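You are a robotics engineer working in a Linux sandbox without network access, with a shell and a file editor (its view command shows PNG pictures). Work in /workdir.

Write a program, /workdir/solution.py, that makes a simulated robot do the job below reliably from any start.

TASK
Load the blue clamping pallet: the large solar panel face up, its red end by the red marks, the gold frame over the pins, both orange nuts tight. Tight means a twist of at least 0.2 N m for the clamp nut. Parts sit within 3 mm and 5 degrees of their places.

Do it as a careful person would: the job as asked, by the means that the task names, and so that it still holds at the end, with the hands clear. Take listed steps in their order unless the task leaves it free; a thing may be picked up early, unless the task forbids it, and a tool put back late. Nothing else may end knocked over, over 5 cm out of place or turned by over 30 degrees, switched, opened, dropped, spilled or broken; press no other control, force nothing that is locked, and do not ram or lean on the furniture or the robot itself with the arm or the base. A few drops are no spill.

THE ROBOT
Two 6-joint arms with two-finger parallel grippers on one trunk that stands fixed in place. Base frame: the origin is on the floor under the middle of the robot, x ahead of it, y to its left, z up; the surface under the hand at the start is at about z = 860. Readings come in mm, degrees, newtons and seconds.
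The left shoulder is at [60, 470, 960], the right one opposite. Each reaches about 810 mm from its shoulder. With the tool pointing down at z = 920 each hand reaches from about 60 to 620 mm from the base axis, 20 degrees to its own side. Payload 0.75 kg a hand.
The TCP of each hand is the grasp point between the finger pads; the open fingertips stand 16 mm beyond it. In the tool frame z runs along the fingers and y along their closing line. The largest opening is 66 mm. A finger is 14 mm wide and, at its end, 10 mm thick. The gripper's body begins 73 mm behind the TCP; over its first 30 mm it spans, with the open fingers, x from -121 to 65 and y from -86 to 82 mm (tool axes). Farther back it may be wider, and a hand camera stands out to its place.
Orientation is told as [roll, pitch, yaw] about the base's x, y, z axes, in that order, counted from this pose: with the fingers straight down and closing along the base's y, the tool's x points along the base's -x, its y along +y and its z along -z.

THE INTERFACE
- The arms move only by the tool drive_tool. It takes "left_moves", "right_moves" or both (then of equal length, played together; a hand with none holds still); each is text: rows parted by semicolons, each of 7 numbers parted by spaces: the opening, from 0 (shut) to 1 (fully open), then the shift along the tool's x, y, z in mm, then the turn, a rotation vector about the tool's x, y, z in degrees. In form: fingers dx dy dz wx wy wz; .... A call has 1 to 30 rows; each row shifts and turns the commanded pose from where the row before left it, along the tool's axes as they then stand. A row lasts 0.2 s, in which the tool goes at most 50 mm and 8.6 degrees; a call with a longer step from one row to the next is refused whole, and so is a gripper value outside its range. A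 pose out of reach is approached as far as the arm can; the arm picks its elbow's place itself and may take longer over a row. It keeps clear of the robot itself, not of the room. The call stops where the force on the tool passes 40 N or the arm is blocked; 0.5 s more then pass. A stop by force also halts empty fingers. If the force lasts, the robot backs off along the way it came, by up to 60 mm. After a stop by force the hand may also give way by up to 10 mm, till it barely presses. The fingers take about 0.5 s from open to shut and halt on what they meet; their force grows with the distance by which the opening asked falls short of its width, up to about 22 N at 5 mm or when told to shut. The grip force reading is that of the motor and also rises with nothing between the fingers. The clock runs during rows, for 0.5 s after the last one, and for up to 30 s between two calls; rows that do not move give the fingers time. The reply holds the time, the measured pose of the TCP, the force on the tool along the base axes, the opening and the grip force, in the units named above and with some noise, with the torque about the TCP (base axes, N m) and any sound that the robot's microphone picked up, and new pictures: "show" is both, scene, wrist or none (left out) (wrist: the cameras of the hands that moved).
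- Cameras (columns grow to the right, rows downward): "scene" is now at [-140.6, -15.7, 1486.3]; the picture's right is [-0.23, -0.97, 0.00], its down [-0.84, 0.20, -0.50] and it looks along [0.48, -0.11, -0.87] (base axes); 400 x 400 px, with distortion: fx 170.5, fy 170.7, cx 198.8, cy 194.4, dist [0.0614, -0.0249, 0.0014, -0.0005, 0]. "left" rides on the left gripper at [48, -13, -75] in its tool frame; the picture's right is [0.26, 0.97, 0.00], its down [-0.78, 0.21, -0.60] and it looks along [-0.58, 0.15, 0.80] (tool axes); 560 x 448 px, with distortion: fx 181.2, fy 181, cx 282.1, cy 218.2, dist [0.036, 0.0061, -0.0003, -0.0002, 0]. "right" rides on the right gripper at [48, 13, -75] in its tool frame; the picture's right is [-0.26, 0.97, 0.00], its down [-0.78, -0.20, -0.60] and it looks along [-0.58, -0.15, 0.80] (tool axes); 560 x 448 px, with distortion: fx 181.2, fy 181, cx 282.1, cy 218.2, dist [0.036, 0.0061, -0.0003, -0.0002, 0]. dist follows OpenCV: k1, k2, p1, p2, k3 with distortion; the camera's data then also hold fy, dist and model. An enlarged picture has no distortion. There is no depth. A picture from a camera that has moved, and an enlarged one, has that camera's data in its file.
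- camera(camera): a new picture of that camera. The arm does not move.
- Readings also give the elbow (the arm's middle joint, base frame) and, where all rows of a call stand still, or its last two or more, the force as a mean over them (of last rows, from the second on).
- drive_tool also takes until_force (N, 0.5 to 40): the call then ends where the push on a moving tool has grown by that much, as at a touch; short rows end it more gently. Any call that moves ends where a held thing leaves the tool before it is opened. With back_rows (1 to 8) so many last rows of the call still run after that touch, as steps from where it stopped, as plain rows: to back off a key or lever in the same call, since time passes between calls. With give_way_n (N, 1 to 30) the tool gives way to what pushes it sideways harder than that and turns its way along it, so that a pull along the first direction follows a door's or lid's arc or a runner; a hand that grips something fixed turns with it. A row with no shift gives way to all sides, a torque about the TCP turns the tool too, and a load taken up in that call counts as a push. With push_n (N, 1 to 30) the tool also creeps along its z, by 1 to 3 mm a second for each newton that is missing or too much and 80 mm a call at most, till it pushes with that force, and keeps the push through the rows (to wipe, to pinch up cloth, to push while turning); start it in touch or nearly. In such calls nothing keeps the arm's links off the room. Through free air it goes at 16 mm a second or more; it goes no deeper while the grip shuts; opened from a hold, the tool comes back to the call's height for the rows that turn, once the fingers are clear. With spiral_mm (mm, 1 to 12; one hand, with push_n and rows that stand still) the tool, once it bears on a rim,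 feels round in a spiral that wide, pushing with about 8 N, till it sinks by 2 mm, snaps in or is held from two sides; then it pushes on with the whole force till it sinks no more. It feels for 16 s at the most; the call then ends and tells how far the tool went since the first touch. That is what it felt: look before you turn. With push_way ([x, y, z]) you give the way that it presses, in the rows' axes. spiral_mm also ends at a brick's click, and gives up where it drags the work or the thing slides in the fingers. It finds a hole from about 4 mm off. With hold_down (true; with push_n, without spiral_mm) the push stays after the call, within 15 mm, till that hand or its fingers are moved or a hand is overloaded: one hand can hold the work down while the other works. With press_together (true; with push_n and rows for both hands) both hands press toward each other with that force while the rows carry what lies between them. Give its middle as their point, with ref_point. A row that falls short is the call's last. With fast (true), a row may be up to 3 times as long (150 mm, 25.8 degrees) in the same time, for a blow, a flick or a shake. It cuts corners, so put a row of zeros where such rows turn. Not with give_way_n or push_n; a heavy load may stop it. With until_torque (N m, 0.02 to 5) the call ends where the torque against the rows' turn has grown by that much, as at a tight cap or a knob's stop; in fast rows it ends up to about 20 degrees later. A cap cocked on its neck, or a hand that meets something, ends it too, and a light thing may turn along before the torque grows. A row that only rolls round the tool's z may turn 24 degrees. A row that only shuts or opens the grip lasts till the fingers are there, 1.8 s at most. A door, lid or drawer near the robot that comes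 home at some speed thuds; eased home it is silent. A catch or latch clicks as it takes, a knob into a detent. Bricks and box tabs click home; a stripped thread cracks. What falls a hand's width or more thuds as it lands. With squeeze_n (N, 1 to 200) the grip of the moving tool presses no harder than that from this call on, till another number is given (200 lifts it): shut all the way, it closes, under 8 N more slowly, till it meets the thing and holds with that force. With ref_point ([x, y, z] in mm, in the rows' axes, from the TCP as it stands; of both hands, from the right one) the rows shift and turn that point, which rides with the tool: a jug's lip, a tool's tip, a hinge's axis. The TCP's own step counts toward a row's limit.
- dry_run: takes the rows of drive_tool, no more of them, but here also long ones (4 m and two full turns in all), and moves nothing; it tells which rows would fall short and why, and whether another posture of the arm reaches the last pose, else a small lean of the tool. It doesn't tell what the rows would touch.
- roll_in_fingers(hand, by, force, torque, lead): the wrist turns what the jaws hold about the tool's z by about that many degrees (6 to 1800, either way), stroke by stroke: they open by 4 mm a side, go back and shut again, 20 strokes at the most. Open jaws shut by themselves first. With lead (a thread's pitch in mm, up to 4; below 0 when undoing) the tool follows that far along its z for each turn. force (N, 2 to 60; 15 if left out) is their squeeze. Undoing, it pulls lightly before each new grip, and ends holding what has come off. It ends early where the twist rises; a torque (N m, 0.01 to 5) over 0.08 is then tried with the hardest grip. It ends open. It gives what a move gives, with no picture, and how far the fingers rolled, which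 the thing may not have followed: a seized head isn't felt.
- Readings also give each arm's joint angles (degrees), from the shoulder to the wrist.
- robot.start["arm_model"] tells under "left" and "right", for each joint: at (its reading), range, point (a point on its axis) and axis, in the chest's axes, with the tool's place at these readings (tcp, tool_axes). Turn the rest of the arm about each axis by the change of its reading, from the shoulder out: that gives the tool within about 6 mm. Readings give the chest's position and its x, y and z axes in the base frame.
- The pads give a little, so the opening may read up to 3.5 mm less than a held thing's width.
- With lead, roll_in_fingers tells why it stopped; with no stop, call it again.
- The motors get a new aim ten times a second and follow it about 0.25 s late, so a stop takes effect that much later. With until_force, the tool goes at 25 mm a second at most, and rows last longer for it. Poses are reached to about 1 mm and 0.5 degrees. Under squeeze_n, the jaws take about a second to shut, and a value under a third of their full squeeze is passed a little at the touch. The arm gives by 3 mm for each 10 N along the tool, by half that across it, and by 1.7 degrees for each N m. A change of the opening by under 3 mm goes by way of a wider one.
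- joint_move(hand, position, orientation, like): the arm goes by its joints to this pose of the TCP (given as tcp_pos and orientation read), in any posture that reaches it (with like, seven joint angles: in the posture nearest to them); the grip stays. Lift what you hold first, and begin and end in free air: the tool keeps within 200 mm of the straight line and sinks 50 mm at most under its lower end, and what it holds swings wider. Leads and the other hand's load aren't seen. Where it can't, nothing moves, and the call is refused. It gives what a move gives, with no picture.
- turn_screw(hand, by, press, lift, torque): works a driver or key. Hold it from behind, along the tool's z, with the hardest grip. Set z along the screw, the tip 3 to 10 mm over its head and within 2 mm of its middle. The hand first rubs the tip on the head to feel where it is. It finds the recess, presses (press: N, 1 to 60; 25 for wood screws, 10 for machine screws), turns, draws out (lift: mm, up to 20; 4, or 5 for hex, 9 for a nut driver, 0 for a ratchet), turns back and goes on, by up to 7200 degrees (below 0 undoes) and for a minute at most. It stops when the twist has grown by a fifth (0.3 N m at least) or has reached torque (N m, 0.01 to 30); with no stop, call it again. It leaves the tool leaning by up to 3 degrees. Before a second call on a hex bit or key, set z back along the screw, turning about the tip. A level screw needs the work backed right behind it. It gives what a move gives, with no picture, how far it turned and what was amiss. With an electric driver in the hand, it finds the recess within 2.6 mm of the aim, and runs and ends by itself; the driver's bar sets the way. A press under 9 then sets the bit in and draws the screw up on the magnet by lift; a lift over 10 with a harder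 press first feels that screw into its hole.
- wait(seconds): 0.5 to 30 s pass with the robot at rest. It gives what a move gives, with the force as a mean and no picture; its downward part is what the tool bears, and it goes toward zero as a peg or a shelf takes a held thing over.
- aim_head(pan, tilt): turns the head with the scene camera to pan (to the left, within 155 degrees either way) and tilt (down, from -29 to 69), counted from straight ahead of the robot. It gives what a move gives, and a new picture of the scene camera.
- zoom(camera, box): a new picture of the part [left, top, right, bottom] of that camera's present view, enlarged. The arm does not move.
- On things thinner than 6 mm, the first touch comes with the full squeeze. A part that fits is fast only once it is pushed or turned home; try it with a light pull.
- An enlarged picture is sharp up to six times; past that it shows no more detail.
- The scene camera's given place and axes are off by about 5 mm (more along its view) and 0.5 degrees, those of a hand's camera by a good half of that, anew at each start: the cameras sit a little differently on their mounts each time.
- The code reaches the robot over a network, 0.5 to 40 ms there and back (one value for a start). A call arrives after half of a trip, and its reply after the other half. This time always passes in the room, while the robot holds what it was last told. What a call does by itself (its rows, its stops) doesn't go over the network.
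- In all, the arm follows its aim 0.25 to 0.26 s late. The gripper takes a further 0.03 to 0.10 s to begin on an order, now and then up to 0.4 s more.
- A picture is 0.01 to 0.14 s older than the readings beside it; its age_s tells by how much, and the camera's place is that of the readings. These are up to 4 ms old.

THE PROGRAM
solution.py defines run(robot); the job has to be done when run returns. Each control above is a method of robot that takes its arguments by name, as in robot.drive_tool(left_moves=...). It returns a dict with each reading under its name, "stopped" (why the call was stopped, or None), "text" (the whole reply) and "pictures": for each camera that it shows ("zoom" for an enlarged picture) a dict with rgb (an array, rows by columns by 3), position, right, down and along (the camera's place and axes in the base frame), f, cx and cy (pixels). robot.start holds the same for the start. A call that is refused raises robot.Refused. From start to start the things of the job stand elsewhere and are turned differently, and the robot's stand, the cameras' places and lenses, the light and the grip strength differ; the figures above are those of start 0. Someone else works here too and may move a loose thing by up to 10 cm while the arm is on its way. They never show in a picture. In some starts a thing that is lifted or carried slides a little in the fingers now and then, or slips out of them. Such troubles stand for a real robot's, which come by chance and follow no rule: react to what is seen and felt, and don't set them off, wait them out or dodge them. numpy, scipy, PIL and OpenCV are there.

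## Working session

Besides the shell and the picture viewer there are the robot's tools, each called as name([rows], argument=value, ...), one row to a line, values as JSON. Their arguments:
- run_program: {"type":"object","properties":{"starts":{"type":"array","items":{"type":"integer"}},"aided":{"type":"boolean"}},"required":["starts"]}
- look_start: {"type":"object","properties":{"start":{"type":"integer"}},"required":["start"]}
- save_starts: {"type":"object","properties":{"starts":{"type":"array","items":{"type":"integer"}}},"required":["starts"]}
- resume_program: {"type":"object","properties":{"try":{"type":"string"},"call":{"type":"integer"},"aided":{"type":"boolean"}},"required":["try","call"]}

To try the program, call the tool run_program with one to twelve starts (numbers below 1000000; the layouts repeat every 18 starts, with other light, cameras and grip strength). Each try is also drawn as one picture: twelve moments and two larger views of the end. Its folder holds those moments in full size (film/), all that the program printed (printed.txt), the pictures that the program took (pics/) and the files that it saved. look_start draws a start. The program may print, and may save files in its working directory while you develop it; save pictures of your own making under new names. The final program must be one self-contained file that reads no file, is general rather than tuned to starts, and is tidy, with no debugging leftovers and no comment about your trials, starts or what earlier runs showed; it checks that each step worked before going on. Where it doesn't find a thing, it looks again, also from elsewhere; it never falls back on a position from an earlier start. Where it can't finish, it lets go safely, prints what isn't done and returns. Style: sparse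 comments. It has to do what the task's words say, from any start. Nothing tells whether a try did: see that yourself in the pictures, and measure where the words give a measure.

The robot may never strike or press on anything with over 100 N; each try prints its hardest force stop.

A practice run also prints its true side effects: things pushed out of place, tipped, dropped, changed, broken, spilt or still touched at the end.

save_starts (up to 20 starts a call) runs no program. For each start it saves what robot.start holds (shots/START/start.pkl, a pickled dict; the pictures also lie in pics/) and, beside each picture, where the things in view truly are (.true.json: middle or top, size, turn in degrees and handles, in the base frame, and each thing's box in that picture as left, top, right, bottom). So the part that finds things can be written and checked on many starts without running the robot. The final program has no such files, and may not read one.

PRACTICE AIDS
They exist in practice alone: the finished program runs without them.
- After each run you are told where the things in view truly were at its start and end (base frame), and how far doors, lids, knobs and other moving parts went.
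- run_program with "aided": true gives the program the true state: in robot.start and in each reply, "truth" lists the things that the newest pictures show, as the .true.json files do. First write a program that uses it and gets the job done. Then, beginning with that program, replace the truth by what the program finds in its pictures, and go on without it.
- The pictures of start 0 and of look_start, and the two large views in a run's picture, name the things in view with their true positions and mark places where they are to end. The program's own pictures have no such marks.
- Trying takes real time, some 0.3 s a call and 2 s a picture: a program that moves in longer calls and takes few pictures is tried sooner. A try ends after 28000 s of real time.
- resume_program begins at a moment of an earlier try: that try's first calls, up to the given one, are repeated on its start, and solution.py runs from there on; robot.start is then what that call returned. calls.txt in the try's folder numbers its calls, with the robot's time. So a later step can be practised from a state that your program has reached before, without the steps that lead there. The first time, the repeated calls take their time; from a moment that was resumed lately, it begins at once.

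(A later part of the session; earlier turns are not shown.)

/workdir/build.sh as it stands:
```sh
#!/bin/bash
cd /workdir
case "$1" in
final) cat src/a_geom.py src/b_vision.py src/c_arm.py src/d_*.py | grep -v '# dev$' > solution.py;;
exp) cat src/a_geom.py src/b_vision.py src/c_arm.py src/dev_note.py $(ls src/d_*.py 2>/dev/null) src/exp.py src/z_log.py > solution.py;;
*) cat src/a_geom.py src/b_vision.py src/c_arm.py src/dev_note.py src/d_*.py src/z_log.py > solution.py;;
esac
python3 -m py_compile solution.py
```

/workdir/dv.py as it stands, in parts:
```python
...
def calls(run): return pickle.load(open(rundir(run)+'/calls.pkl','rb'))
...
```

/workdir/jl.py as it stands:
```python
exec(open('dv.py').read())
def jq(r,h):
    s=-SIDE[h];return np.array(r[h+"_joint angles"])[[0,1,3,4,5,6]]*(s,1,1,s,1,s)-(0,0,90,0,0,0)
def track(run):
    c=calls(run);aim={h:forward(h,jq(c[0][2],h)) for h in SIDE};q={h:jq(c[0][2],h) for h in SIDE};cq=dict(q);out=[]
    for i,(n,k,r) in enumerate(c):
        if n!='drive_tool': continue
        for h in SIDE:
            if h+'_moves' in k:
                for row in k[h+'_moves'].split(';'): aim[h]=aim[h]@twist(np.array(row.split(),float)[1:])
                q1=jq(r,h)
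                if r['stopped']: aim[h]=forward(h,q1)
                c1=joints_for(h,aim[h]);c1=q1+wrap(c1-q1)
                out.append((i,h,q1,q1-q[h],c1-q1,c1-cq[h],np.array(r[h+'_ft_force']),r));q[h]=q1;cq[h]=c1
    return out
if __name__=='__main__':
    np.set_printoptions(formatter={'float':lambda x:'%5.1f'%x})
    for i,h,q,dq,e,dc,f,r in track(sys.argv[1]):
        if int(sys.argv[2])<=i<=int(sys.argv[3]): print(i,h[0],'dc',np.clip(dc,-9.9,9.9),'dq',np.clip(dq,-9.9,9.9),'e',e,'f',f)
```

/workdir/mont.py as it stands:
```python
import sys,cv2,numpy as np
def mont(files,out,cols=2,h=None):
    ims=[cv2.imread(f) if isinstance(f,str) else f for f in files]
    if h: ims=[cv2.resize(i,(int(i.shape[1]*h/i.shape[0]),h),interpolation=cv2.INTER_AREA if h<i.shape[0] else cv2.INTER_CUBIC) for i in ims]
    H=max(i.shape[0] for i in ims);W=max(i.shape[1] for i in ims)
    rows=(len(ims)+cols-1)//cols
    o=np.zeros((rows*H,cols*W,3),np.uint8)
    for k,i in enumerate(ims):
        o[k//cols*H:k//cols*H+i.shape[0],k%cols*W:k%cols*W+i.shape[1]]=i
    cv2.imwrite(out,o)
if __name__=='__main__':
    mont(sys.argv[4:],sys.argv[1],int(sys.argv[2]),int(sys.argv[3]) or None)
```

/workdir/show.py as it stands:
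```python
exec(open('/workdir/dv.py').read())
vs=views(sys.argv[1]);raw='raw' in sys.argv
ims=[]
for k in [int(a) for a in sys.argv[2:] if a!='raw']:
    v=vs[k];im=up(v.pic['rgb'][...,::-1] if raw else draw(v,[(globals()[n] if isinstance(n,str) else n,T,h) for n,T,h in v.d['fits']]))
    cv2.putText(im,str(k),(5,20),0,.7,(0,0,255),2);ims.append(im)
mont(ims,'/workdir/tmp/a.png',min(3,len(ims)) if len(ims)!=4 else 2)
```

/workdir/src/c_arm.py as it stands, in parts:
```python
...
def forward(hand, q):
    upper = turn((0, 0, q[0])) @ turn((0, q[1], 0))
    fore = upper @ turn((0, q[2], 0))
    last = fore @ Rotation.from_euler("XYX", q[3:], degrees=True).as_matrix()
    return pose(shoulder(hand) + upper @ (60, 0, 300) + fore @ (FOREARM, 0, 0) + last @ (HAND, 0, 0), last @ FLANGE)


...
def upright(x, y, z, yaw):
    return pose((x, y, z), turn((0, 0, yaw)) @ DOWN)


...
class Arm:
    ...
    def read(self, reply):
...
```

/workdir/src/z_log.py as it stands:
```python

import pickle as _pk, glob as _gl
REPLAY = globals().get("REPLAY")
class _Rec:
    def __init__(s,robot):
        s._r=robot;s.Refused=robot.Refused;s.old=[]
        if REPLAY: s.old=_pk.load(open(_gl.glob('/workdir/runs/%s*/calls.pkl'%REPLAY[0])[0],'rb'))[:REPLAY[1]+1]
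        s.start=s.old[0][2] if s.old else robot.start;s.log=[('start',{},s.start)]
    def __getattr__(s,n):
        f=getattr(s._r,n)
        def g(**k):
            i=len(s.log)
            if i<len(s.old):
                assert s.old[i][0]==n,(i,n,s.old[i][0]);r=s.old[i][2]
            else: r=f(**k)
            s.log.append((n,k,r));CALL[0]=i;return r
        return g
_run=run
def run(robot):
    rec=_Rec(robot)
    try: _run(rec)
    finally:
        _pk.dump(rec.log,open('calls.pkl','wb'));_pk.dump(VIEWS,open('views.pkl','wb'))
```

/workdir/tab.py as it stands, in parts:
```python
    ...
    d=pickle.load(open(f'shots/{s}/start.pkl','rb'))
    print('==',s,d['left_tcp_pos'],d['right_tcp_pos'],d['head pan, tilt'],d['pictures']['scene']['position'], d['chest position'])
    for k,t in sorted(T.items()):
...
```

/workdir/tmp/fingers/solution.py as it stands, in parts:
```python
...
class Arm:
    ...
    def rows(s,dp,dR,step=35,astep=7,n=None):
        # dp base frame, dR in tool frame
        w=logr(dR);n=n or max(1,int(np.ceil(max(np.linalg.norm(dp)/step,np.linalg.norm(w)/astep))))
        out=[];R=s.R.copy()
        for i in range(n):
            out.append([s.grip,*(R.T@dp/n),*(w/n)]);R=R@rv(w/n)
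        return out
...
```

```bash
cd /workdir && python3 - <<'EOF'
s=open('jl.py').read()
s=s.replace("        if n!='drive_tool': continue","        if n=='joint_move':\n            h=k['hand'];aim[h]=upright(*k['position'],0);q[h]=jq(r,h);cq[h]=q[h]\n        if n!='drive_tool': continue")
s=s.replace("'f',f)","'f',f,'p',forward(h,q)[:3,3],r[h+'_width'])")
open('jl.py','w').write(s)
EOF
python3 jl.py 022 20 67 | cut -c1-190; python3 show.py 022 13 14
```

```text
20 r dc [ -0.2   0.5   1.0   0.7  -0.4   0.1] dq [  0.0   0.3   0.4   0.4  -0.8   0.2] e [ -0.0   0.1  -0.1   0.2   0.1   0.1] f [  0.5   0.6   3.4] p [381.7 -252.5 929.8] 59.0
21 r dc [ -0.0   0.4   0.3  -0.0  -0.3  -0.2] dq [ -0.1   0.5   0.2   0.2  -0.3   0.0] e [  0.1  -0.0  -0.0  -0.1   0.1  -0.1] f [  1.3   0.1   4.8] p [381.4 -252.7 925.5] 59.0
22 r dc [  0.1   0.1   0.3  -0.2  -0.6  -0.1] dq [  0.1   0.2   0.4  -0.1  -0.7   0.0] e [  0.1  -0.1  -0.1  -0.1   0.1  -0.2] f [  2.5   0.3   4.5] p [381.3 -252.4 922.2] 59.0
23 r dc [ -0.1   0.0   0.2   0.0  -0.1  -0.1] dq [  0.0   0.2   0.2  -0.1  -0.2  -0.1] e [ -0.0  -0.3  -0.2   0.0   0.2  -0.1] f [ -3.0  -2.1   1.8] p [381.0 -253.0 919.9] 59.0
24 r dc [ -0.0   0.1   0.3   0.1  -0.6   0.1] dq [  0.0   0.1   0.1   0.0  -0.3   0.0] e [ -0.0  -0.3   0.0   0.1  -0.1  -0.1] f [  1.2   0.4   4.8] p [381.3 -252.7 918.7] 59.0
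26 r dc [  0.1   0.6   0.6  -0.4  -1.0   0.1] dq [  0.0   0.4   0.7  -0.1  -1.2   0.0] e [  0.1  -0.1  -0.1  -0.2   0.1  -0.0] f [  2.0   0.4   4.5] p [381.4 -253.0 912.7] 59.0
27 r dc [ -0.0   0.3   0.4  -0.1  -0.7  -0.0] dq [  0.0   0.6   0.2   0.0  -0.6   0.0] e [  0.1  -0.3   0.1  -0.3  -0.0  -0.0] f [  1.1   1.1   4.2] p [381.8 -252.8 907.7] 59.0
28 r dc [ -0.0  -0.9   0.4  -0.1  -0.6  -0.0] dq [  0.0   0.0   0.4  -0.2  -0.4  -0.3] e [  0.1  -1.2   0.1  -0.2  -0.2   0.3] f [  5.3   3.3   1.4] p [381.3 -253.8 905.8] 59.0
29 r dc [  0.0   0.9   0.2   0.2  -0.4   0.3] dq [  0.0   0.0   0.3   0.0  -0.6   0.2] e [  0.1  -0.3   0.0  -0.1   0.0   0.4] f [  1.0   0.3   4.2] p [381.6 -253.6 904.4] 59.0
31 r dc [  0.0   1.0   0.6   0.1  -1.0   0.0] dq [  0.0   0.8   0.5   0.0  -1.0   0.5] e [  0.1  -0.2   0.1   0.1   0.0  -0.1] f [  1.6  -0.1   3.8] p [381.3 -253.8 896.6] 59.0
32 r dc [ -0.0   0.5   0.4   0.1  -0.9  -0.4] dq [  0.0   0.4   0.5   0.3  -0.9  -0.6] e [  0.1  -0.1   0.0  -0.1   0.0   0.1] f [  0.9   0.2   4.0] p [380.5 -253.2 891.6] 59.0
33 r dc [  0.0   0.3   0.3  -0.2  -0.6   0.2] dq [  0.0   0.5   0.0   0.0  -0.3  -0.1] e [  0.1  -0.3   0.3  -0.3  -0.3   0.4] f [  0.2   0.9   4.3] p [380.9 -252.9 888.2] 59.0
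34 r dc [ -0.0  -0.8   0.4  -0.1  -0.5   0.3] dq [  0.0   0.0   0.6  -0.2  -0.7   0.3] e [  0.1  -1.1   0.1  -0.3  -0.1   0.4] f [  3.9   2.2   0.7] p [380.2 -254.1 885.5] 59.0
35 r dc [ -0.1   0.2  -0.2   0.3  -0.4  -0.4] dq [ -0.2   0.0  -0.7   0.2   0.7  -0.3] e [  0.2  -0.9   0.6  -0.2  -1.2   0.3] f [ -5.0  -2.7  -2.0] p [382.2 -253.7 888.6] 59.0
36 r dc [  0.0   0.0  -0.0  -0.0  -0.0   0.0] dq [  0.0   0.0  -0.1  -0.1  -0.1   0.0] e [  0.2  -0.9   0.7  -0.1  -1.1   0.3] f [ -5.2  -2.6  -0.3] p [383.1 -253.4 889.1] 48.8
38 r dc [ -0.2  -4.5  -5.5   0.1   8.9  -0.3] dq [ -0.2  -3.0  -5.5   0.1   8.9  -0.3] e [  0.2  -2.4   0.8  -0.1  -1.1   0.3] f [ -0.1   1.5  -7.4] p [386.2 -252.8 935.8] 48.8
40 r dc [  9.9   9.9  -9.9   0.3   9.9   9.7] dq [  9.9   9.9  -9.9   0.2   9.9   9.8] e [  0.1  -1.3   1.9  -0.0  -1.4   0.2] f [-11.5 -16.4  -4.2] p [379.0 -22.9 939.5] 48.8
42 r dc [  0.3  -2.3   3.5   0.0  -2.6   0.3] dq [  0.0   0.1   2.4   0.1  -2.0   0.0] e [  0.4  -3.7   3.0  -0.1  -2.0   0.5] f [ 12.3  16.5   1.2] p [378.0 -23.8 926.1] 48.8
43 r dc [  0.3  -1.0   3.1  -0.1  -2.7   0.3] dq [  0.4  -0.8   3.2  -0.1  -2.5   0.3] e [  0.3  -3.9   2.9  -0.1  -2.2   0.5] f [ 14.6  17.8   0.5] p [373.7 -23.8 917.0] 48.8
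44 r dc [ -0.2   0.4   1.0   0.1  -1.2  -0.1] dq [  0.0   0.0   1.6   0.0  -1.6   0.0] e [  0.1  -3.5   2.3   0.0  -1.8   0.4] f [ 13.1  18.9   0.3] p [373.4 -24.3 908.7] 48.8
45 r dc [ -0.1   0.9   0.4   0.0  -0.9  -0.0] dq [ -0.1   0.0   0.6   0.1  -1.3   0.1] e [  0.0  -2.6   2.0  -0.1  -1.4   0.3] f [  9.5  13.4   1.6] p [375.1 -22.8 905.5] 48.8
47 r dc [  0.0  -1.5   1.6  -0.1  -0.9  -0.3] dq [  0.0  -0.1   0.4   0.0  -0.1   0.0] e [  0.1  -4.0   3.2  -0.1  -2.3   0.0] f [ 11.5  17.3   0.0] p [374.5 -23.8 904.4] 48.8
48 r dc [ -0.0   0.6   0.6  -0.0  -0.6  -0.3] dq [  0.0   0.0   0.9   0.0  -0.6  -0.4] e [  0.1  -3.4   2.9  -0.2  -2.2   0.2] f [ 10.5  16.8   1.3] p [373.6 -25.1 899.7] 48.8
49 r dc [ -0.0   0.9   0.5  -0.0  -0.6   0.2] dq [ -0.1  -0.1   1.1   0.0  -1.1   0.0] e [  0.2  -2.4   2.2  -0.2  -1.7   0.4] f [  4.4   7.0   0.8] p [374.0 -26.1 894.9] 48.8
51 r dc [ -0.0   0.9  -0.4  -0.0  -0.7   0.2] dq [  0.1   0.0   0.1  -0.1  -1.1   0.2] e [  0.0  -1.5   1.7  -0.1  -1.3   0.4] f [  5.2   7.5   3.1] p [375.5 -22.9 894.4] 48.8
52 r dc [ -0.1   0.5  -0.5   0.1   0.7  -0.1] dq [ -0.1   0.0  -0.2   0.0   0.7   0.2] e [  0.0  -1.0   1.5  -0.0  -1.3   0.0] f [-10.5 -14.3  -2.0] p [375.3 -24.8 895.4] 48.8
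53 r dc [  0.1   0.5  -0.3   0.0   0.1  -0.2] dq [  0.0   0.3  -0.3   0.0   0.2   0.0] e [  0.1  -0.9   1.4  -0.0  -1.5  -0.2] f [ -7.5 -10.5  -0.3] p [375.4 -24.6 894.1] 48.8
54 r dc [ -0.0   0.2   0.5   0.0  -0.5  -0.2] dq [  0.0   0.3  -0.1   0.0  -0.1  -0.4] e [  0.1  -1.0   2.1  -0.0  -1.9  -0.0] f [ -1.5  -1.7   4.6] p [375.7 -24.3 891.8] 48.8
55 r dc [ -0.0  -1.2   0.4   0.0  -0.4   0.2] dq [  0.0   0.0   0.1   0.0  -0.1   0.0] e [  0.1  -2.1   2.4  -0.0  -2.1   0.2] f [  3.9   7.8   5.3] p [375.6 -24.4 891.3] 48.8
56 r dc [ -0.0   0.1   0.3   0.0  -0.3   0.2] dq [  0.0  -0.3   0.4   0.0  -0.5   0.0] e [  0.1  -1.7   2.3  -0.0  -2.0   0.4] f [  7.8  13.0   9.0] p [375.9 -24.0 892.0] 48.8
57 r dc [  0.0   1.1  -0.8  -0.0   0.5   0.2] dq [  0.0   0.0   0.0   0.0   0.0   0.1] e [  0.1  -0.6   1.5  -0.0  -1.5   0.4] f [ -7.2  -9.0   4.8] p [375.9 -24.0 892.0] 48.8
58 r dc [  0.0   0.3  -0.2  -0.0   0.2  -0.0] dq [  0.0   0.0   0.0   0.0   0.0   0.0] e [  0.1  -0.3   1.3  -0.0  -1.3   0.4] f [ -6.2  -8.6   6.4] p [375.9 -24.0 892.0] 48.8
59 r dc [  0.0   0.3  -0.2  -0.0   0.2   0.0] dq [  0.0   0.3  -0.6   0.0   0.6   0.0] e [  0.1  -0.4   1.7  -0.0  -1.6   0.4] f [-11.3 -14.9   3.3] p [375.9 -24.0 892.3] 48.8
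60 r dc [ -0.0  -1.3   0.7   0.0  -0.4   0.0] dq [  0.0   0.1  -0.1   0.0   0.1   0.0] e [  0.1  -1.8   2.5  -0.0  -2.1   0.4] f [ -2.0  -3.1   3.1] p [375.9 -24.0 891.8] 48.8
61 r dc [ -0.0  -0.6   0.5   0.0  -0.5  -0.0] dq [  0.0   0.0   0.1   0.0  -0.1   0.0] e [  0.1  -2.4   3.0  -0.0  -2.4   0.4] f [  4.1   5.9   6.2] p [375.9 -24.1 891.3] 48.8
62 r dc [ -0.0   0.0   0.5   0.0  -0.4  -0.0] dq [  0.0  -0.3   0.4   0.0  -0.5   0.0] e [  0.1  -2.0   3.1  -0.0  -2.4   0.4] f [  6.9   9.7   9.9] p [376.1 -23.7 892.1] 48.8
64 r dc [ -0.1   0.5  -2.9   0.0   1.9  -0.4] dq [ -0.1   0.0  -2.1   0.1   1.4   0.0] e [  0.1  -1.6   2.2  -0.1  -1.9  -0.0] f [-10.8 -14.5  -3.0] p [378.8 -21.0 903.0] 48.8
65 r dc [  0.0   0.0   0.0   0.0   0.0   0.0] dq [  0.0   0.0   0.1   0.0  -0.4   0.0] e [  0.1  -1.6   2.1  -0.1  -1.5  -0.0] f [  6.0   8.9   2.5] p [379.3 -20.2 902.5] 59.1
66 r dc [ -0.1  -1.1  -7.7   0.1   7.1   0.1] dq [  0.0   0.1  -7.5   0.0   6.8  -0.1] e [  0.0  -2.7   2.0  -0.0  -1.2   0.2] f [ -5.5  -6.3  -5.8] p [381.5 -17.1 940.8] 59.1
```

View /workdir/tmp/a.png

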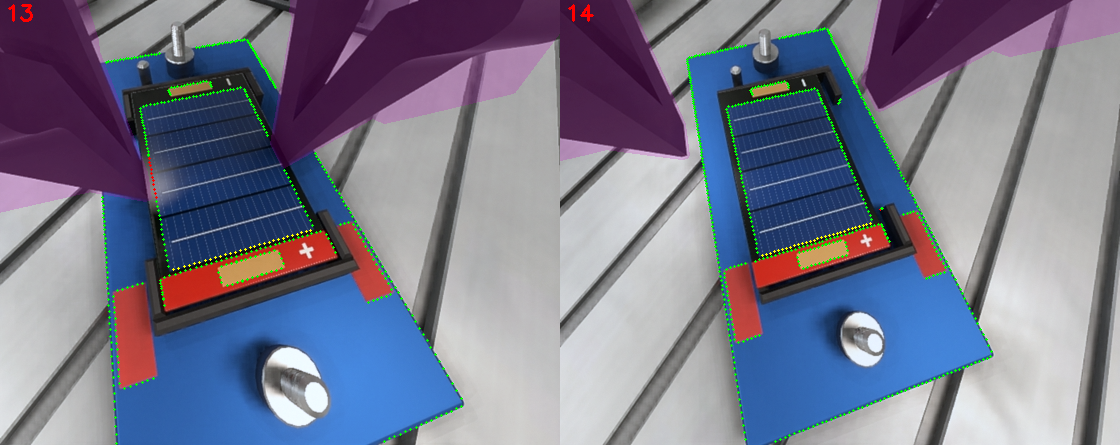

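```bash
cd /workdir && python3 - <<'EOF'
exec(open('dv.py').read())
c=calls('022')
for i in (33,34,35,36,64): print(i,c[i][1],c[i][2]['clock'],c[i][2]['right_tcp_pos'],c[i][2]['right_orientation'],c[i][2]['right_joint angles'],c[i][2]['right_wrist_torque'],c[i][2]['text'][:100].replace('\n','|'))
print(c[35][2]['text'])
c=calls('020')
for i in (37,38,39,40): print(i,c[i][1],c[i][2]['clock'],c[i][2]['right_tcp_pos'],c[i][2]['right_joint angles'])
EOF
```

```text
33 {'right_moves': '0.894 -0.687 -0.025 3.338 0.017 -0.205 0.117'} 31.7 [381.3, -253.8, 888.7] [-0.9, -0.4, -50.4] [34.3, 13.9, 0.0, 105.8, -0.5, 61.3, 84.9] [-0.18, 0.23, -0.06] clock: 31.7|left_tcp_pos: [300.2, 441.7, 1079.3]|left_orientation: [0.1, 0.0, -20.0]|left_ft_force: 
34 {'right_moves': '0.894 -0.508 0.314 -3.413 -0.898 -0.203 0.208'} 32.5 [379.9, -253.3, 886.2] [-1.0, -0.6, -50.6] [34.3, 13.9, 0.0, 106.4, -0.7, 60.6, 85.2] [-0.11, 0.22, 0.0] clock: 32.5|left_tcp_pos: [300.2, 441.7, 1079.3]|left_orientation: [0.1, 0.0, -20.0]|left_ft_force: 
35 {'right_moves': '0.894 -0.239 2.208 0.433 -0.426 0.202 -0.155'} 34.2 [381.9, -253.2, 888.2] [-0.9, -0.4, -50.5] [34.1, 13.9, 0.0, 105.7, -0.5, 61.3, 84.9] [0.05, -0.23, -0.04] clock: 34.2|left_tcp_pos: [300.2, 441.7, 1079.4]|left_orientation: [0.1, 0.0, -20.0]|left_ft_force: 
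36 {'right_moves': '0.000 0.000 0.000 0.000 0.000 0.000 0.000;0.000 0.000 0.000 0.000 0.000 0.000 0.000;0.000 0.000 0.000 0.000 0.000 0.000 0.000'} 35.5 [382.3, -252.9, 888.5] [-0.9, -0.5, -50.5] [34.1, 13.9, 0.0, 105.6, -0.6, 61.2, 84.9] [0.06, -0.23, 0.01] clock: 35.5|left_tcp_pos: [300.1, 441.7, 1079.5]|left_orientation: [0.1, 0.0, -20.0]|left_ft_force: 
64 {'right_moves': '0.000 -0.196 2.720 -5.355 -0.295 0.023 -0.174;0.000 -0.202 2.747 -5.341 -0.295 0.024 -0.174'} 57.2 [378.2, -21.6, 903.3] [-0.1, -0.3, -39.7] [54.7, 44.3, 0.0, 51.4, -0.2, 84.4, 94.5] [0.13, -0.18, -0.03] clock: 57.2|left_tcp_pos: [299.5, 440.9, 1080.5]|left_orientation: [0.1, -0.3, -20.1]|left_ft_force:
clock: 34.2
left_tcp_pos: [300.2, 441.7, 1079.4]
left_orientation: [0.1, 0.0, -20.0]
left_ft_force: [3.6, -1.0, 0.6]
left_wrist_torque: [-0.06, 0.04, -0.04]
left_width: 66.1
left_gripper_force: 0.0
left_joint angles: [6.8, -22.2, 0.0, 108.6, 0.0, 93.5, -13.4]
left_elbow: [4.6, 476.8, 1261.1]
right_tcp_pos: [381.9, -253.2, 888.2]
right_orientation: [-0.9, -0.4, -50.5]
right_ft_force: [-5.0, -2.7, -2.0]
right_wrist_torque: [0.05, -0.23, -0.04]
right_width: 59.0
right_gripper_force: 0.1
right_joint angles: [34.1, 13.9, 0.0, 105.7, -0.5, 61.3, 84.9]
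right_elbow: [169.3, -397.3, 1237.7]
right joints allow a turn about the tool's z of: [90.0, -260.0]
chest position: [0.2, 1.2, 960.4]
chest axes: [[1.0, 0.0, 0.0], [0.0, 1.0, 0.0], [0.0, 0.0, 1.0]]
head pan, tilt: [-0.1, 49.9]
37 {'right_moves': '0.894 0.308 -0.934 1.328 0.328 0.223 -0.224'} 34.7 [380.4, -253.2, 887.0] [34.5, 13.9, 0.0, 106.1, -0.7, 60.9, 85.0]
38 {'right_moves': '0.894 -1.066 0.056 1.322 -0.152 0.015 0.382'} 35.5 [380.4, -253.0, 887.0] [34.5, 13.9, 0.0, 106.4, -0.7, 60.5, 85.0]
39 {'right_moves': '0.894 -0.032 -0.067 -2.530 0.000 0.000 0.000'} 37.1 [378.4, -254.9, 886.4] [34.4, 13.9, 0.0, 106.2, -0.7, 61.5, 84.9]
40 {'right_moves': '0.000 0.000 0.000 0.000 0.000 0.000 0.000;0.000 0.000 0.000 0.000 0.000 0.000 0.000;0.000 0.000 0.000 0.000 0.000 0.000 0.000'} 38.4 [378.6, -254.7, 886.7] [34.3, 13.9, 0.0, 106.1, -0.4, 61.5, 84.7]
```

```bash
cd /workdir && python3 - <<'EOF'
exec(open('dv.py').read())
for run in ('022','020','014','021_start13'):
    c=calls(run);t=0;print(run)
    for i,(n,k,r) in enumerate(c):
        t1=r.get('clock',t)
        if n=='drive_tool':
            h='left' if 'left_moves' in k else 'right';rows=k[h+'_moves'].split(';');ex=t1-t-0.5-0.2*len(rows)
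            if ex>0.35 and c[i-1][0]=='drive_tool': print(' ',i,len(rows),round(ex,1),rows[0],r[h+'_ft_force'],c[i-1][2][h+'_ft_force'])
        t=t1
EOF
sed -n 33,38p runs/022_start13/calls.txt | cut -c1-200
```

```text
022
  35 1 1.0 0.894 -0.239 2.208 0.433 -0.426 0.202 -0.155 [-5.0, -2.7, -2.0] [3.9, 2.2, 0.7]
  65 3 1.1 0.894 0.000 0.000 0.000 0.000 0.000 0.000 [6.0, 8.9, 2.5] [-10.8, -14.5, -3.0]
020
  39 1 0.9 0.894 -0.032 -0.067 -2.530 0.000 0.000 0.000 [-5.5, -2.3, -2.7] [2.1, 2.5, 3.3]
  72 3 0.6 0.894 0.000 0.000 0.000 0.000 0.000 0.000 [6.3, 9.3, 2.3] [-6.1, -9.0, -3.6]
014
021_start13
33 31.7 s drive_tool
34 32.5 s drive_tool
35 34.2 s drive_tool
36 35.5 s drive_tool
37 35.5 s zoom
38 37.0 s drive_tool
```

```bash
cd /workdir && python3 - <<'EOF'
exec(open('dv.py').read())
for run in ('011','012','013','015','016','017','018'):
    try: c=calls(run)
    except Exception as e: print(run,e);continue
    t=0;print(run,len(c));op={}
    for i,(n,k,r) in enumerate(c):
        t1=r.get('clock',t)
        if n=='drive_tool':
            h='left' if 'left_moves' in k else 'right';rows=k[h+'_moves'].split(';');ex=t1-t-0.5-0.2*len(rows)
            same=op.get(h)==rows[0].split()[0];op[h]=rows[-1].split()[0]
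            if ex>0.35 and same and c[i-1][0]=='drive_tool' and len(rows)<8: print(' ',i,len(rows),round(ex,1),rows[0],r[h+'_ft_force'],c[i-1][2][h+'_ft_force'],r[h+'_tcp_pos'],c[i-1][2][h+'_tcp_pos'],r['stopped'],[x for x in k if 'moves' not in x])
        t=t1
EOF
python3 show.py 022 7 8
```

```text
011 147
012 172
  165 1 0.5 0.212 0.566 2.209 6.307 -0.715 0.473 0.017 [2.7, -2.4, 8.9] [-1.4, 0.5, -0.1] [388.6, 97.4, 883.7] [388.4, 96.9, 883.6] None []
013 135
015 144
016 148
  139 7 0.5 0.000 0.000 0.000 0.000 -0.000 -0.000 4.286 [-2.6, 1.9, 9.5] [0.4, -3.1, 18.3] [329.3, 91.0, 906.1] [327.7, 92.4, 907.7] None ['until_torque', 'show']
  141 7 0.5 0.000 0.000 0.000 0.000 -0.000 -0.000 4.286 [-4.4, 6.5, 0.4] [-10.4, 14.0, 9.6] [328.3, 91.2, 902.3] [329.5, 90.6, 905.7] stopped in row 6 (left hand): the torque grew by the amount asked; the commanded pose is now the measured one ['until_torque', 'show']
  143 7 1.3 0.000 0.000 0.000 0.000 0.000 -0.000 4.286 [-4.4, 3.6, 10.5] [2.2, -2.2, 17.0] [328.1, 85.6, 901.7] [329.9, 88.7, 902.8] None ['until_torque', 'show']
017 199
  136 1 4.7 0.000 0.191 -1.490 7.418 0.000 0.000 0.000 [1.9, -5.2, 13.2] [3.6, -6.5, 4.3] [328.2, 94.4, 909.0] [327.4, 94.5, 908.4] None []
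018 215
  136 1 4.5 0.000 -0.159 -1.333 0.428 0.000 0.000 0.000 [0.7, -3.8, 2.4] [3.6, -6.5, 4.3] [327.8, 94.7, 909.1] [327.4, 94.5, 908.4] None []
```

View /workdir/tmp/a.png

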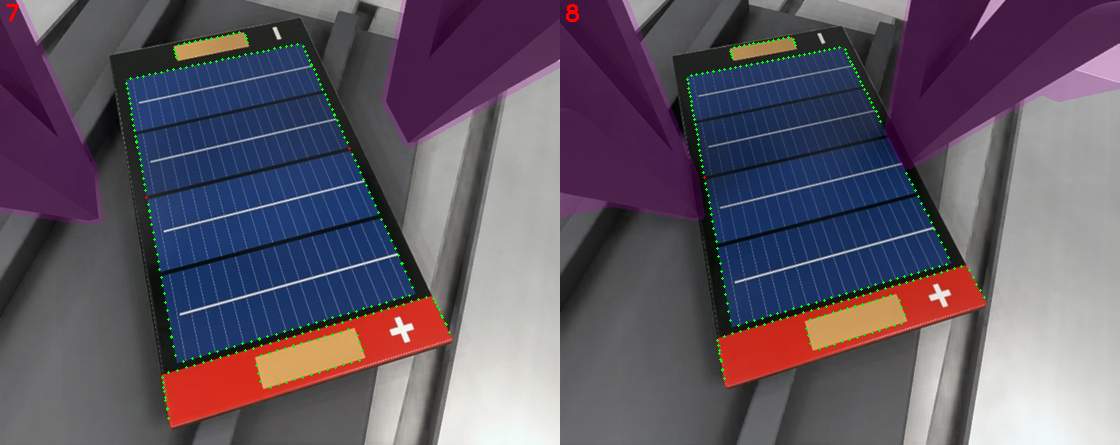

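```bash
cd /workdir && cp src/exp.py tmp/exp_rd.py && cat > src/exp.py <<'EOF'
def run(robot):
    t = robot.start["clock"]
    for row in ["0 0 0 0 0 0", "0 0 0 0 0 0", "-0.239 2.208 0.433 -0.426 0.202 -0.155", "0 0 0 0 0 0", "0 -2 0 0 0 0", "0 0 2 0 0 0", "0 0 -2 0 0 0", "0 0 -2 0 0 0"]:
        r = robot.drive_tool(right_moves="0.894 " + row)
        print(row, round(r["clock"] - t, 1), r["right_tcp_pos"], r["right_joint angles"], r["right_ft_force"]); t = r["clock"]
EOF
./build.sh exp
```

```text
(no output)
```

resume_program(try="022_start13", call=34)

```text
start 13: the program ran to its end; ended at 38 s after 8 calls; force stops 0; side effects: none; picture: runs/023_start13/film.png
truly, at the start (base frame, mm): clamping pallet middle [373.0, -23.0, 878.0], turned -39.0 degrees; large solar panel middle [379.0, -253.0, 875.0], turned -50.0 degrees; clamp frame middle [369.0, 163.0, 864.0], turned 166.0 degrees; clamp nut middle [354.0, 253.0, 867.0], turned -78.0 degrees; clamp nut middle [446.0, 257.0, 867.0], turned -7.0 degrees; ribbed parts board middle [394.0, -236.0, 867.0], turned -85.0 degrees; stopper switch middle [575.0, 150.0, 924.0], turned to 0.0 degrees (shut 0.0, open 90.0); emergency stop button middle [575.0, -80.0, 939.0], slid to 0.0 (shut 0.0, open 8.0); belt switch middle [575.0, 205.0, 924.0], turned to 50.0 degrees (shut 0.0, open 100.0); clamp switch middle [575.0, 95.0, 924.0], turned to 0.0 degrees (shut 0.0, open 90.0); main switch middle [575.0, -15.0, 923.0], turned to 90.0 degrees (shut 0.0, open 90.0); wiping sponge middle [550.0, -172.0, 871.0]; reset button middle [575.0, 40.0, 917.0], slid to -0.0 (shut 0.0, open 4.0); ink pad middle [553.0, -250.0, 865.0], turned -90.0 degrees; rubber stamp middle [555.0, -312.0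, 890.0], turned -2.0 degrees
truly, at the end (base frame, mm): clamping pallet middle [373.0, -23.0, 878.0], turned -39.0 degrees; large solar panel middle [379.0, -253.0, 875.0], turned -50.0 degrees; clamp frame middle [369.0, 163.0, 864.0], turned 166.0 degrees; clamp nut middle [354.0, 253.0, 867.0], turned -78.0 degrees; clamp nut middle [446.0, 257.0, 867.0], turned -7.0 degrees; ribbed parts board middle [394.0, -236.0, 867.0], turned -85.0 degrees; ink pad middle [553.0, -250.0, 865.0], turned -90.0 degrees; wiping sponge middle [550.0, -172.0, 871.0]; emergency stop button middle [575.0, -80.0, 939.0], slid to 0.0 (shut 0.0, open 8.0); pass bin middle [680.0, -265.0, 877.0], turned -90.0 degrees; main switch middle [575.0, -15.0, 923.0], turned to 90.0 degrees (shut 0.0, open 90.0); antistatic brush middle [692.0, -172.0, 869.0], turned 10.0 degrees; reset button middle [575.0, 40.0, 917.0], slid to -0.0 (shut 0.0, open 4.0); belt switch middle [575.0, 205.0, 924.0], turned to 50.0 degrees (shut 0.0, open 100.0); reject bin middle [775.0, -265.0, 877.0], turned -90.0 degrees; clamp switch middle [575.0, 95.0, 924.0], turned to 0.0 degrees (shut 0.0, open 90.0)
truly, parts that move: stopper switch turns from 0 (shut) to 90 (open) degrees: 0 at the start, 0 to 0 on the way, 0 at the end; emergency stop button slides from 0 (shut) to 8 (open) mm: 0 at the start, 0 to 0 on the way, 0 at the end; belt switch turns from 0 (shut) to 100 (open) degrees: 50 at the start, 50 to 50 on the way, 50 at the end; clamp switch turns from 0 (shut) to 90 (open) degrees: 0 at the start, 0 to 0 on the way, 0 at the end; main switch turns from 0 (shut) to 90 (open) degrees: 90 at the start, 90 to 90 on the way, 90 at the end; reset button slides from 0 (shut) to 4 (open) mm: -0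 at the start, -0 to -0 on the way, -0 at the end
0 0 0 0 0 0 0.7 [378.8, -253.8, 886.9] [34.4, 13.8, 0.0, 106.4, -0.8, 60.7, 85.2] [3.6, 2.6, 2.8]
0 0 0 0 0 0 0.8 [378.7, -253.9, 886.8] [34.4, 13.8, 0.0, 106.4, -0.8, 60.7, 85.2] [3.9, 3.6, 1.6]
-0.239 2.208 0.433 -0.426 0.202 -0.155 0.7 [380.6, -253.4, 885.9] [34.3, 13.8, 0.0, 106.4, -0.7, 60.3, 85.0] [0.0, 0.4, 1.4]
0 0 0 0 0 0 0.7 [380.7, -253.5, 885.8] [34.3, 13.8, 0.0, 106.4, -0.7, 60.3, 85.0] [-0.4, 1.2, 2.0]
0 -2 0 0 0 0 0.7 [381.0, -253.7, 885.6] [34.3, 13.8, 0.0, 106.4, -0.7, 60.2, 84.9] [3.8, 3.7, 2.7]
0 0 2 0 0 0 0.8 [381.3, -253.9, 885.4] [34.2, 13.8, 0.0, 106.7, -0.7, 59.9, 84.9] [3.7, 3.0, 2.1]
0 0 -2 0 0 0 0.7 [381.2, -254.2, 885.2] [34.2, 13.8, 0.0, 106.8, -0.6, 59.9, 84.9] [4.8, 3.4, 0.3]
0 0 -2 0 0 0 0.7 [379.9, -255.7, 884.7] [34.2, 13.8, 0.0, 106.8, -0.6, 60.2, 84.9] [0.1, -0.3, -3.4]
```

```bash
cd /workdir && cat > src/exp.py <<'EOF'
def run(robot):
    t = robot.start["clock"]
    print(robot.start["right_tcp_pos"], robot.start["right_joint angles"], t)
    for row in ["-0.239 2.208 0.433 -0.426 0.202 -0.155", "0 0 0 0 0 0"]:
        r = robot.drive_tool(right_moves="0.894 " + row)
        print(row, round(r["clock"] - t, 1), r["right_tcp_pos"], r["right_joint angles"], r["right_ft_force"]); t = r["clock"]
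EOF
./build.sh exp; python3 - <<'EOF'
import os;os.chdir('/workdir')
exec(open('dv.py').read())
c=calls('022')
print({k:v for k,v in c[35][2].items() if k not in('text','pictures','truth')}.keys())
print([ (i,c[i][2].get('clock')) for i in range(28,42)])
EOF
```

```text
dict_keys(['stopped', 'clock', 'left_tcp_pos', 'left_orientation', 'left_ft_force', 'left_wrist_torque', 'left_width', 'left_gripper_force', 'left_joint angles', 'left_elbow', 'right_tcp_pos', 'right_orientation', 'right_ft_force', 'right_wrist_torque', 'right_width', 'right_gripper_force', 'right_joint angles', 'right_elbow', "right joints allow a turn about the tool's z of", 'chest position', 'chest axes', 'head pan, tilt'])
[(28, 28.7), (29, 29.4), (30, None), (31, 30.3), (32, 31.0), (33, 31.7), (34, 32.5), (35, 34.2), (36, 35.5), (37, None), (38, 37.0), (39, None), (40, 41.0), (41, None)]
```

resume_program(try="022_start13", call=34)

```text
start 13: the program ran to its end; ended at 34 s after 2 calls; force stops 0; side effects: none; picture: runs/024_start13/film.png
truly, at the start (base frame, mm): clamping pallet middle [373.0, -23.0, 878.0], turned -39.0 degrees; large solar panel middle [379.0, -253.0, 875.0], turned -50.0 degrees; clamp frame middle [369.0, 163.0, 864.0], turned 166.0 degrees; clamp nut middle [354.0, 253.0, 867.0], turned -78.0 degrees; clamp nut middle [446.0, 257.0, 867.0], turned -7.0 degrees; ribbed parts board middle [394.0, -236.0, 867.0], turned -85.0 degrees; stopper switch middle [575.0, 150.0, 924.0], turned to 0.0 degrees (shut 0.0, open 90.0); emergency stop button middle [575.0, -80.0, 939.0], slid to 0.0 (shut 0.0, open 8.0); belt switch middle [575.0, 205.0, 924.0], turned to 50.0 degrees (shut 0.0, open 100.0); clamp switch middle [575.0, 95.0,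 924.0], turned to 0.0 degrees (shut 0.0, open 90.0); main switch middle [575.0, -15.0, 923.0], turned to 90.0 degrees (shut 0.0, open 90.0); wiping sponge middle [550.0, -172.0, 871.0]; reset button middle [575.0, 40.0, 917.0], slid to -0.0 (shut 0.0, open 4.0); ink pad middle [553.0, -250.0, 865.0], turned -90.0 degrees; rubber stamp middle [555.0, -312.0, 890.0], turned -2.0 degrees
truly, at the end (base frame, mm): clamping pallet middle [373.0, -23.0, 878.0], turned -39.0 degrees; large solar panel middle [379.0, -253.0, 875.0], turned -50.0 degrees; clamp frame middle [369.0, 163.0, 864.0], turned 166.0 degrees; clamp nut middle [354.0, 253.0, 867.0], turned -78.0 degrees; clamp nut middle [446.0, 257.0, 867.0], turned -7.0 degrees; ribbed parts board middle [394.0, -236.0, 867.0], turned -85.0 degrees; ink pad middle [553.0, -250.0, 865.0], turned -90.0 degrees; wiping sponge middle [550.0, -172.0, 871.0]; emergency stop button middle [575.0, -80.0, 939.0], slid to 0.0 (shut 0.0, open 8.0); pass bin middle [680.0, -265.0, 877.0], turned -90.0 degrees; main switch middle [575.0, -15.0, 923.0], turned to 90.0 degrees (shut 0.0, open 90.0); antistatic brush middle [692.0, -172.0, 869.0], turned 10.0 degrees; belt switch middle [575.0, 205.0, 924.0], turned to 50.0 degrees (shut 0.0, open 100.0); reject bin middle [775.0, -265.0, 877.0], turned -90.0 degrees; clamp switch middle [575.0, 95.0, 924.0], turned to 0.0 degrees (shut 0.0, open 90.0); cracked solar panel middle [750.0, -70.0, 861.0], turned -70.0 degrees
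truly, parts that move: stopper switch turns from 0 (shut) to 90 (open) degrees: 0 at the start, 0 to 0 on the way, 0 at the end; emergency stop button slides from 0 (shut) to 8 (open) mm: 0 at the start, 0 to 0 on the way, 0 at the end; belt switch turns from 0 (shut) to 100 (open) degrees: 50 at the start, 50 to 50 on the way, 50 at the end; clamp switch turns from 0 (shut) to 90 (open) degrees: 0 at the start, 0 to 0 on the way, 0 at the end; main switch turns from 0 (shut) to 90 (open) degrees: 90 at the start, 90 to 90 on the way, 90 at the end; reset button slides from 0 (shut) to 4 (open) mm: -0 at the start, -0 to -0 on the way, -0 at the end
[378.9, -253.8, 887.0] [34.4, 13.8, 0.0, 106.3, -0.8, 60.7, 85.2] 32.4
-0.239 2.208 0.433 -0.426 0.202 -0.155 0.7 [381.3, -253.0, 886.1] [34.4, 13.8, 0.0, 106.3, -0.7, 60.3, 85.1] [3.1, 2.7, 2.0]
0 0 0 0 0 0 0.8 [381.2, -253.0, 886.0] [34.4, 13.8, 0.0, 106.4, -0.7, 60.2, 85.1] [2.3, 3.3, 1.6]
```

```bash
cd /workdir && cat > src/exp.py <<'EOF'
def run(robot):
    t = robot.start["clock"]
    print(robot.dry_run(right_moves="0.894 0 0 -1 0 0 0")["text"])
    print(robot.dry_run(right_moves="0.894 -900 0 0 0 0 0")["text"])
    for row in ["0 0 4 0 0 0"] * 4 + ["0 0 -2 0 0 0", "0 2 0 0 0 0", "0 0 0 0 0 0", "0 0 4 0 0 0", "0 0 4 0 0 0", "0 0 -2 0 0 0", "0 0 -2 0 0 0", "0 0 -2 0 0 0"]:
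        r = robot.drive_tool(right_moves="0.894 " + row)
        print(row, round(r["clock"] - t, 1), r["right_tcp_pos"], r["right_joint angles"], r["right_ft_force"]); t = r["clock"]
EOF
./build.sh exp
```

```text
(no output)
```

resume_program(try="022_start13", call=34)

```text
start 13: the program ran to its end; ended at 41 s after 14 calls; force stops 0; side effects: cp board is still touched; picture: runs/025_start13/film.png
truly, at the start (base frame, mm): clamping pallet middle [373.0, -23.0, 878.0], turned -39.0 degrees; large solar panel middle [379.0, -253.0, 875.0], turned -50.0 degrees; clamp frame middle [369.0, 163.0, 864.0], turned 166.0 degrees; clamp nut middle [354.0, 253.0, 867.0], turned -78.0 degrees; clamp nut middle [446.0, 257.0, 867.0], turned -7.0 degrees; ribbed parts board middle [394.0, -236.0, 867.0], turned -85.0 degrees; stopper switch middle [575.0, 150.0, 924.0], turned to 0.0 degrees (shut 0.0, open 90.0); emergency stop button middle [575.0, -80.0, 939.0], slid to 0.0 (shut 0.0, open 8.0); belt switch middle [575.0, 205.0, 924.0], turned to 50.0 degrees (shut 0.0, open 100.0); clamp switch middle [575.0, 95.0, 924.0], turned to 0.0 degrees (shut 0.0, open 90.0); main switch middle [575.0, -15.0, 923.0], turned to 90.0 degrees (shut 0.0, open 90.0); wiping sponge middle [550.0, -172.0, 871.0]; reset button middle [575.0, 40.0, 917.0], slid to -0.0 (shut 0.0, open 4.0); ink pad middle [553.0, -250.0, 865.0], turned -90.0 degrees; rubber stamp middle [555.0, -312.0, 890.0], turned -2.0 degrees
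truly, at the end (base frame, mm): clamping pallet middle [373.0, -23.0, 878.0], turned -39.0 degrees; large solar panel middle [380.0, -252.0, 875.0], turned -50.0 degrees; clamp frame middle [369.0, 163.0, 864.0], turned 166.0 degrees; clamp nut middle [354.0, 253.0, 867.0], turned -78.0 degrees; clamp nut middle [446.0, 257.0, 867.0], turned -7.0 degrees; ribbed parts board middle [394.0, -236.0, 867.0], turned -85.0 degrees; ink pad middle [553.0, -250.0, 865.0], turned -90.0 degrees; wiping sponge middle [550.0, -172.0, 871.0]; emergency stop button middle [575.0, -80.0, 939.0], slid to 0.0 (shut 0.0, open 8.0); pass bin middle [680.0, -265.0, 877.0], turned -90.0 degrees; main switch middle [575.0, -15.0, 923.0], turned to 90.0 degrees (shut 0.0, open 90.0); antistatic brush middle [692.0, -172.0, 869.0], turned 10.0 degrees; belt switch middle [575.0, 205.0, 924.0], turned to 50.0 degrees (shut 0.0, open 100.0); reject bin middle [775.0, -265.0, 877.0], turned -90.0 degrees; clamp switch middle [575.0, 95.0, 924.0], turned to 0.0 degrees (shut 0.0, open 90.0); cracked solar panel middle [750.0, -70.0, 861.0], turned -70.0 degrees
truly, parts that move: stopper switch turns from 0 (shut) to 90 (open) degrees: 0 at the start, 0 to 0 on the way, 0 at the end; emergency stop button slides from 0 (shut) to 8 (open) mm: 0 at the start, 0 to 0 on the way, 0 at the end; belt switch turns from 0 (shut) to 100 (open) degrees: 50 at the start, 50 to 50 on the way, 50 at the end; clamp switch turns from 0 (shut) to 90 (open) degrees: 0 at the start, 0 to 0 on the way, 0 at the end; main switch turns from 0 (shut) to 90 (open) degrees: 90 at the start, 90 to 90 on the way, 90 at the end; reset button slides from 0 (shut) to 4 (open) mm: -0 at the start, -0 to -0 on the way,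 -0 at the end
every row is in reach
right hand would fall short: row 1 (row 1: the arm is stretched; short by 486.0 mm and 0.0 degrees; no clear posture reaches the last pose from here)
0 0 4 0 0 0 0.8 [379.9, -254.5, 884.0] [34.4, 13.8, 0.0, 106.8, -0.8, 60.0, 85.2] [4.2, 2.8, 2.7]
0 0 4 0 0 0 0.7 [379.6, -253.9, 883.9] [34.4, 13.8, 0.0, 107.0, -0.8, 59.4, 85.2] [0.6, 1.4, 5.2]
0 0 4 0 0 0 0.7 [380.5, -253.8, 880.4] [34.4, 14.1, 0.0, 107.2, -0.9, 58.8, 85.2] [1.6, 0.7, 9.5]
0 0 4 0 0 0 0.8 [380.9, -253.6, 880.4] [34.4, 14.1, 0.0, 107.3, -0.9, 58.7, 85.2] [1.3, 1.1, 19.9]
0 0 -2 0 0 0 0.7 [380.9, -253.6, 880.4] [34.4, 14.1, 0.0, 107.3, -0.9, 58.7, 85.2] [-2.0, -0.6, 16.6]
0 2 0 0 0 0 0.7 [380.7, -253.7, 880.4] [34.4, 14.1, 0.0, 107.3, -0.9, 58.7, 85.2] [-7.0, -4.5, 10.7]
0 0 0 0 0 0 0.7 [380.8, -253.6, 880.4] [34.4, 14.1, 0.0, 107.2, -0.9, 58.7, 85.2] [-7.9, -5.2, 11.5]
0 0 4 0 0 0 0.7 [380.9, -253.6, 880.4] [34.4, 14.1, 0.0, 107.2, -0.9, 58.7, 85.2] [-8.4, -6.1, 17.8]
0 0 4 0 0 0 0.8 [381.4, -253.4, 882.1] [34.4, 14.1, 0.0, 107.2, -0.9, 58.5, 85.2] [-7.0, -5.0, 27.5]
0 0 -2 0 0 0 0.7 [381.4, -253.4, 882.1] [34.4, 14.1, 0.0, 107.2, -0.9, 58.5, 85.2] [-8.6, -4.1, 24.1]
0 0 -2 0 0 0 0.7 [381.4, -253.3, 882.1] [34.4, 14.1, 0.0, 107.2, -0.9, 58.5, 85.3] [-9.4, -4.9, 19.7]
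0 0 -2 0 0 0 0.7 [381.4, -253.3, 882.2] [34.4, 14.1, 0.0, 107.2, -0.9, 58.5, 85.3] [-9.2, -5.1, 17.2]
```

```bash
cd /workdir && cat > src/exp.py <<'EOF'
def run(robot):
    print(robot.start["right_tcp_pos"], robot.start["right_joint angles"], robot.start["right_ft_force"], robot.start["clock"])
EOF
./build.sh exp; ls runs/022_start13 runs/022_start13/film; head -c 600 runs/022_start13/printed.txt
```

```text
runs/022_start13:
calls.pkl
calls.txt
film
film.png
pics
printed.txt
solution.py
views.pkl

runs/022_start13/film:
00_0s.png
01_8s.png
02_10s.png
03_16s.png
04_23s.png
05_28s.png
06_34s.png
07_41s.png
08_46s.png
09_52s.png
10_57s.png
11_61s.png
#4 camera left [ 47.65 -15.31 -74.89] 0.86
#6 camera right [ 49.21  16.47 -72.82] 0.91
#10 front 237.0
#10   seek pallet [(0.65, array([377.07, -26.  ,   0.  , -40.  ])), (0.2, array([315.07,  26.  ,   0.  , 140.  ])), (0.06, array([421.07, -58.  ,   0.  , 145.  ]))]
#10   fit pallet -1 575 0.86 [376.67 -24.58   0.47 -38.57  -0.18   0.23] [0.6  0.43 0.87 0.28 0.21 0.17]
#10   seek frame [(0.94, array([370.02, 162.  ,   0.  , -15.  ])), (0.18, array([478.02, 134.  ,   0.  , -15.  ])), (0.18, array([262.02, 190.  ,   0.  , -15.  ]))]
#10   fit frame -1 841 0.99 [371.18 162.06   0.83 -14.35  -0.5
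```

resume_program(try="022_start13", call=35)

```text
start 13: the program ran to its end; ended at 33 s after 0 calls; force stops 0; side effects: none; picture: runs/026_start13/film.png
truly, at the start (base frame, mm): clamping pallet middle [373.0, -23.0, 878.0], turned -39.0 degrees; large solar panel middle [379.0, -253.0, 875.0], turned -50.0 degrees; clamp frame middle [369.0, 163.0, 864.0], turned 166.0 degrees; clamp nut middle [354.0, 253.0, 867.0], turned -78.0 degrees; clamp nut middle [446.0, 257.0, 867.0], turned -7.0 degrees; ribbed parts board middle [394.0, -236.0, 867.0], turned -85.0 degrees; stopper switch middle [575.0, 150.0, 924.0], turned to 0.0 degrees (shut 0.0, open 90.0); emergency stop button middle [575.0, -80.0, 939.0], slid to 0.0 (shut 0.0, open 8.0); belt switch middle [575.0, 205.0, 924.0], turned to 50.0 degrees (shut 0.0, open 100.0); clamp switch middle [575.0, 95.0, 924.0], turned to 0.0 degrees (shut 0.0, open 90.0); main switch middle [575.0, -15.0, 923.0], turned to 90.0 degrees (shut 0.0, open 90.0); wiping sponge middle [550.0, -172.0, 871.0]; reset button middle [575.0, 40.0, 917.0], slid to -0.0 (shut 0.0, open 4.0); ink pad middle [553.0, -250.0, 865.0], turned -90.0 degrees; rubber stamp middle [555.0, -312.0, 890.0], turned -2.0 degrees
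truly, at the end (base frame, mm): clamping pallet middle [373.0, -23.0, 878.0], turned -39.0 degrees; large solar panel middle [379.0, -253.0, 875.0], turned -50.0 degrees; clamp frame middle [369.0, 163.0, 864.0], turned 166.0 degrees; clamp nut middle [354.0, 253.0, 867.0], turned -78.0 degrees; clamp nut middle [446.0, 257.0, 867.0], turned -7.0 degrees; ribbed parts board middle [394.0, -236.0, 867.0], turned -85.0 degrees; ink pad middle [553.0, -250.0, 865.0], turned -90.0 degrees; wiping sponge middle [550.0, -172.0, 871.0]; emergency stop button middle [575.0, -80.0, 939.0], slid to 0.0 (shut 0.0, open 8.0); pass bin middle [680.0, -265.0, 877.0], turned -90.0 degrees; main switch middle [575.0, -15.0, 923.0], turned to 90.0 degrees (shut 0.0, open 90.0); antistatic brush middle [692.0, -172.0, 869.0], turned 10.0 degrees; belt switch middle [575.0, 205.0, 924.0], turned to 50.0 degrees (shut 0.0, open 100.0); reject bin middle [775.0, -265.0, 877.0], turned -90.0 degrees; clamp switch middle [575.0, 95.0, 924.0], turned to 0.0 degrees (shut 0.0, open 90.0); cracked solar panel middle [750.0, -70.0, 861.0], turned -70.0 degrees
truly, parts that move: stopper switch turns from 0 (shut) to 90 (open) degrees: 0 at the start, 0 to 0 on the way, 0 at the end; emergency stop button slides from 0 (shut) to 8 (open) mm: 0 at the start, 0 to 0 on the way, 0 at the end; belt switch turns from 0 (shut) to 100 (open) degrees: 50 at the start, 50 to 50 on the way, 50 at the end; clamp switch turns from 0 (shut) to 90 (open) degrees: 0 at the start, 0 to 0 on the way, 0 at the end; main switch turns from 0 (shut) to 90 (open) degrees: 90 at the start, 90 to 90 on the way, 90 at the end; reset button slides from 0 (shut) to 4 (open) mm: -0 at the start, -0 to -0 on the way,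 -0 at the end
[379.8, -252.6, 886.9] [34.4, 13.8, 0.0, 106.3, -0.7, 60.3, 85.1] [2.7, 1.6, 1.2] 33.1
```

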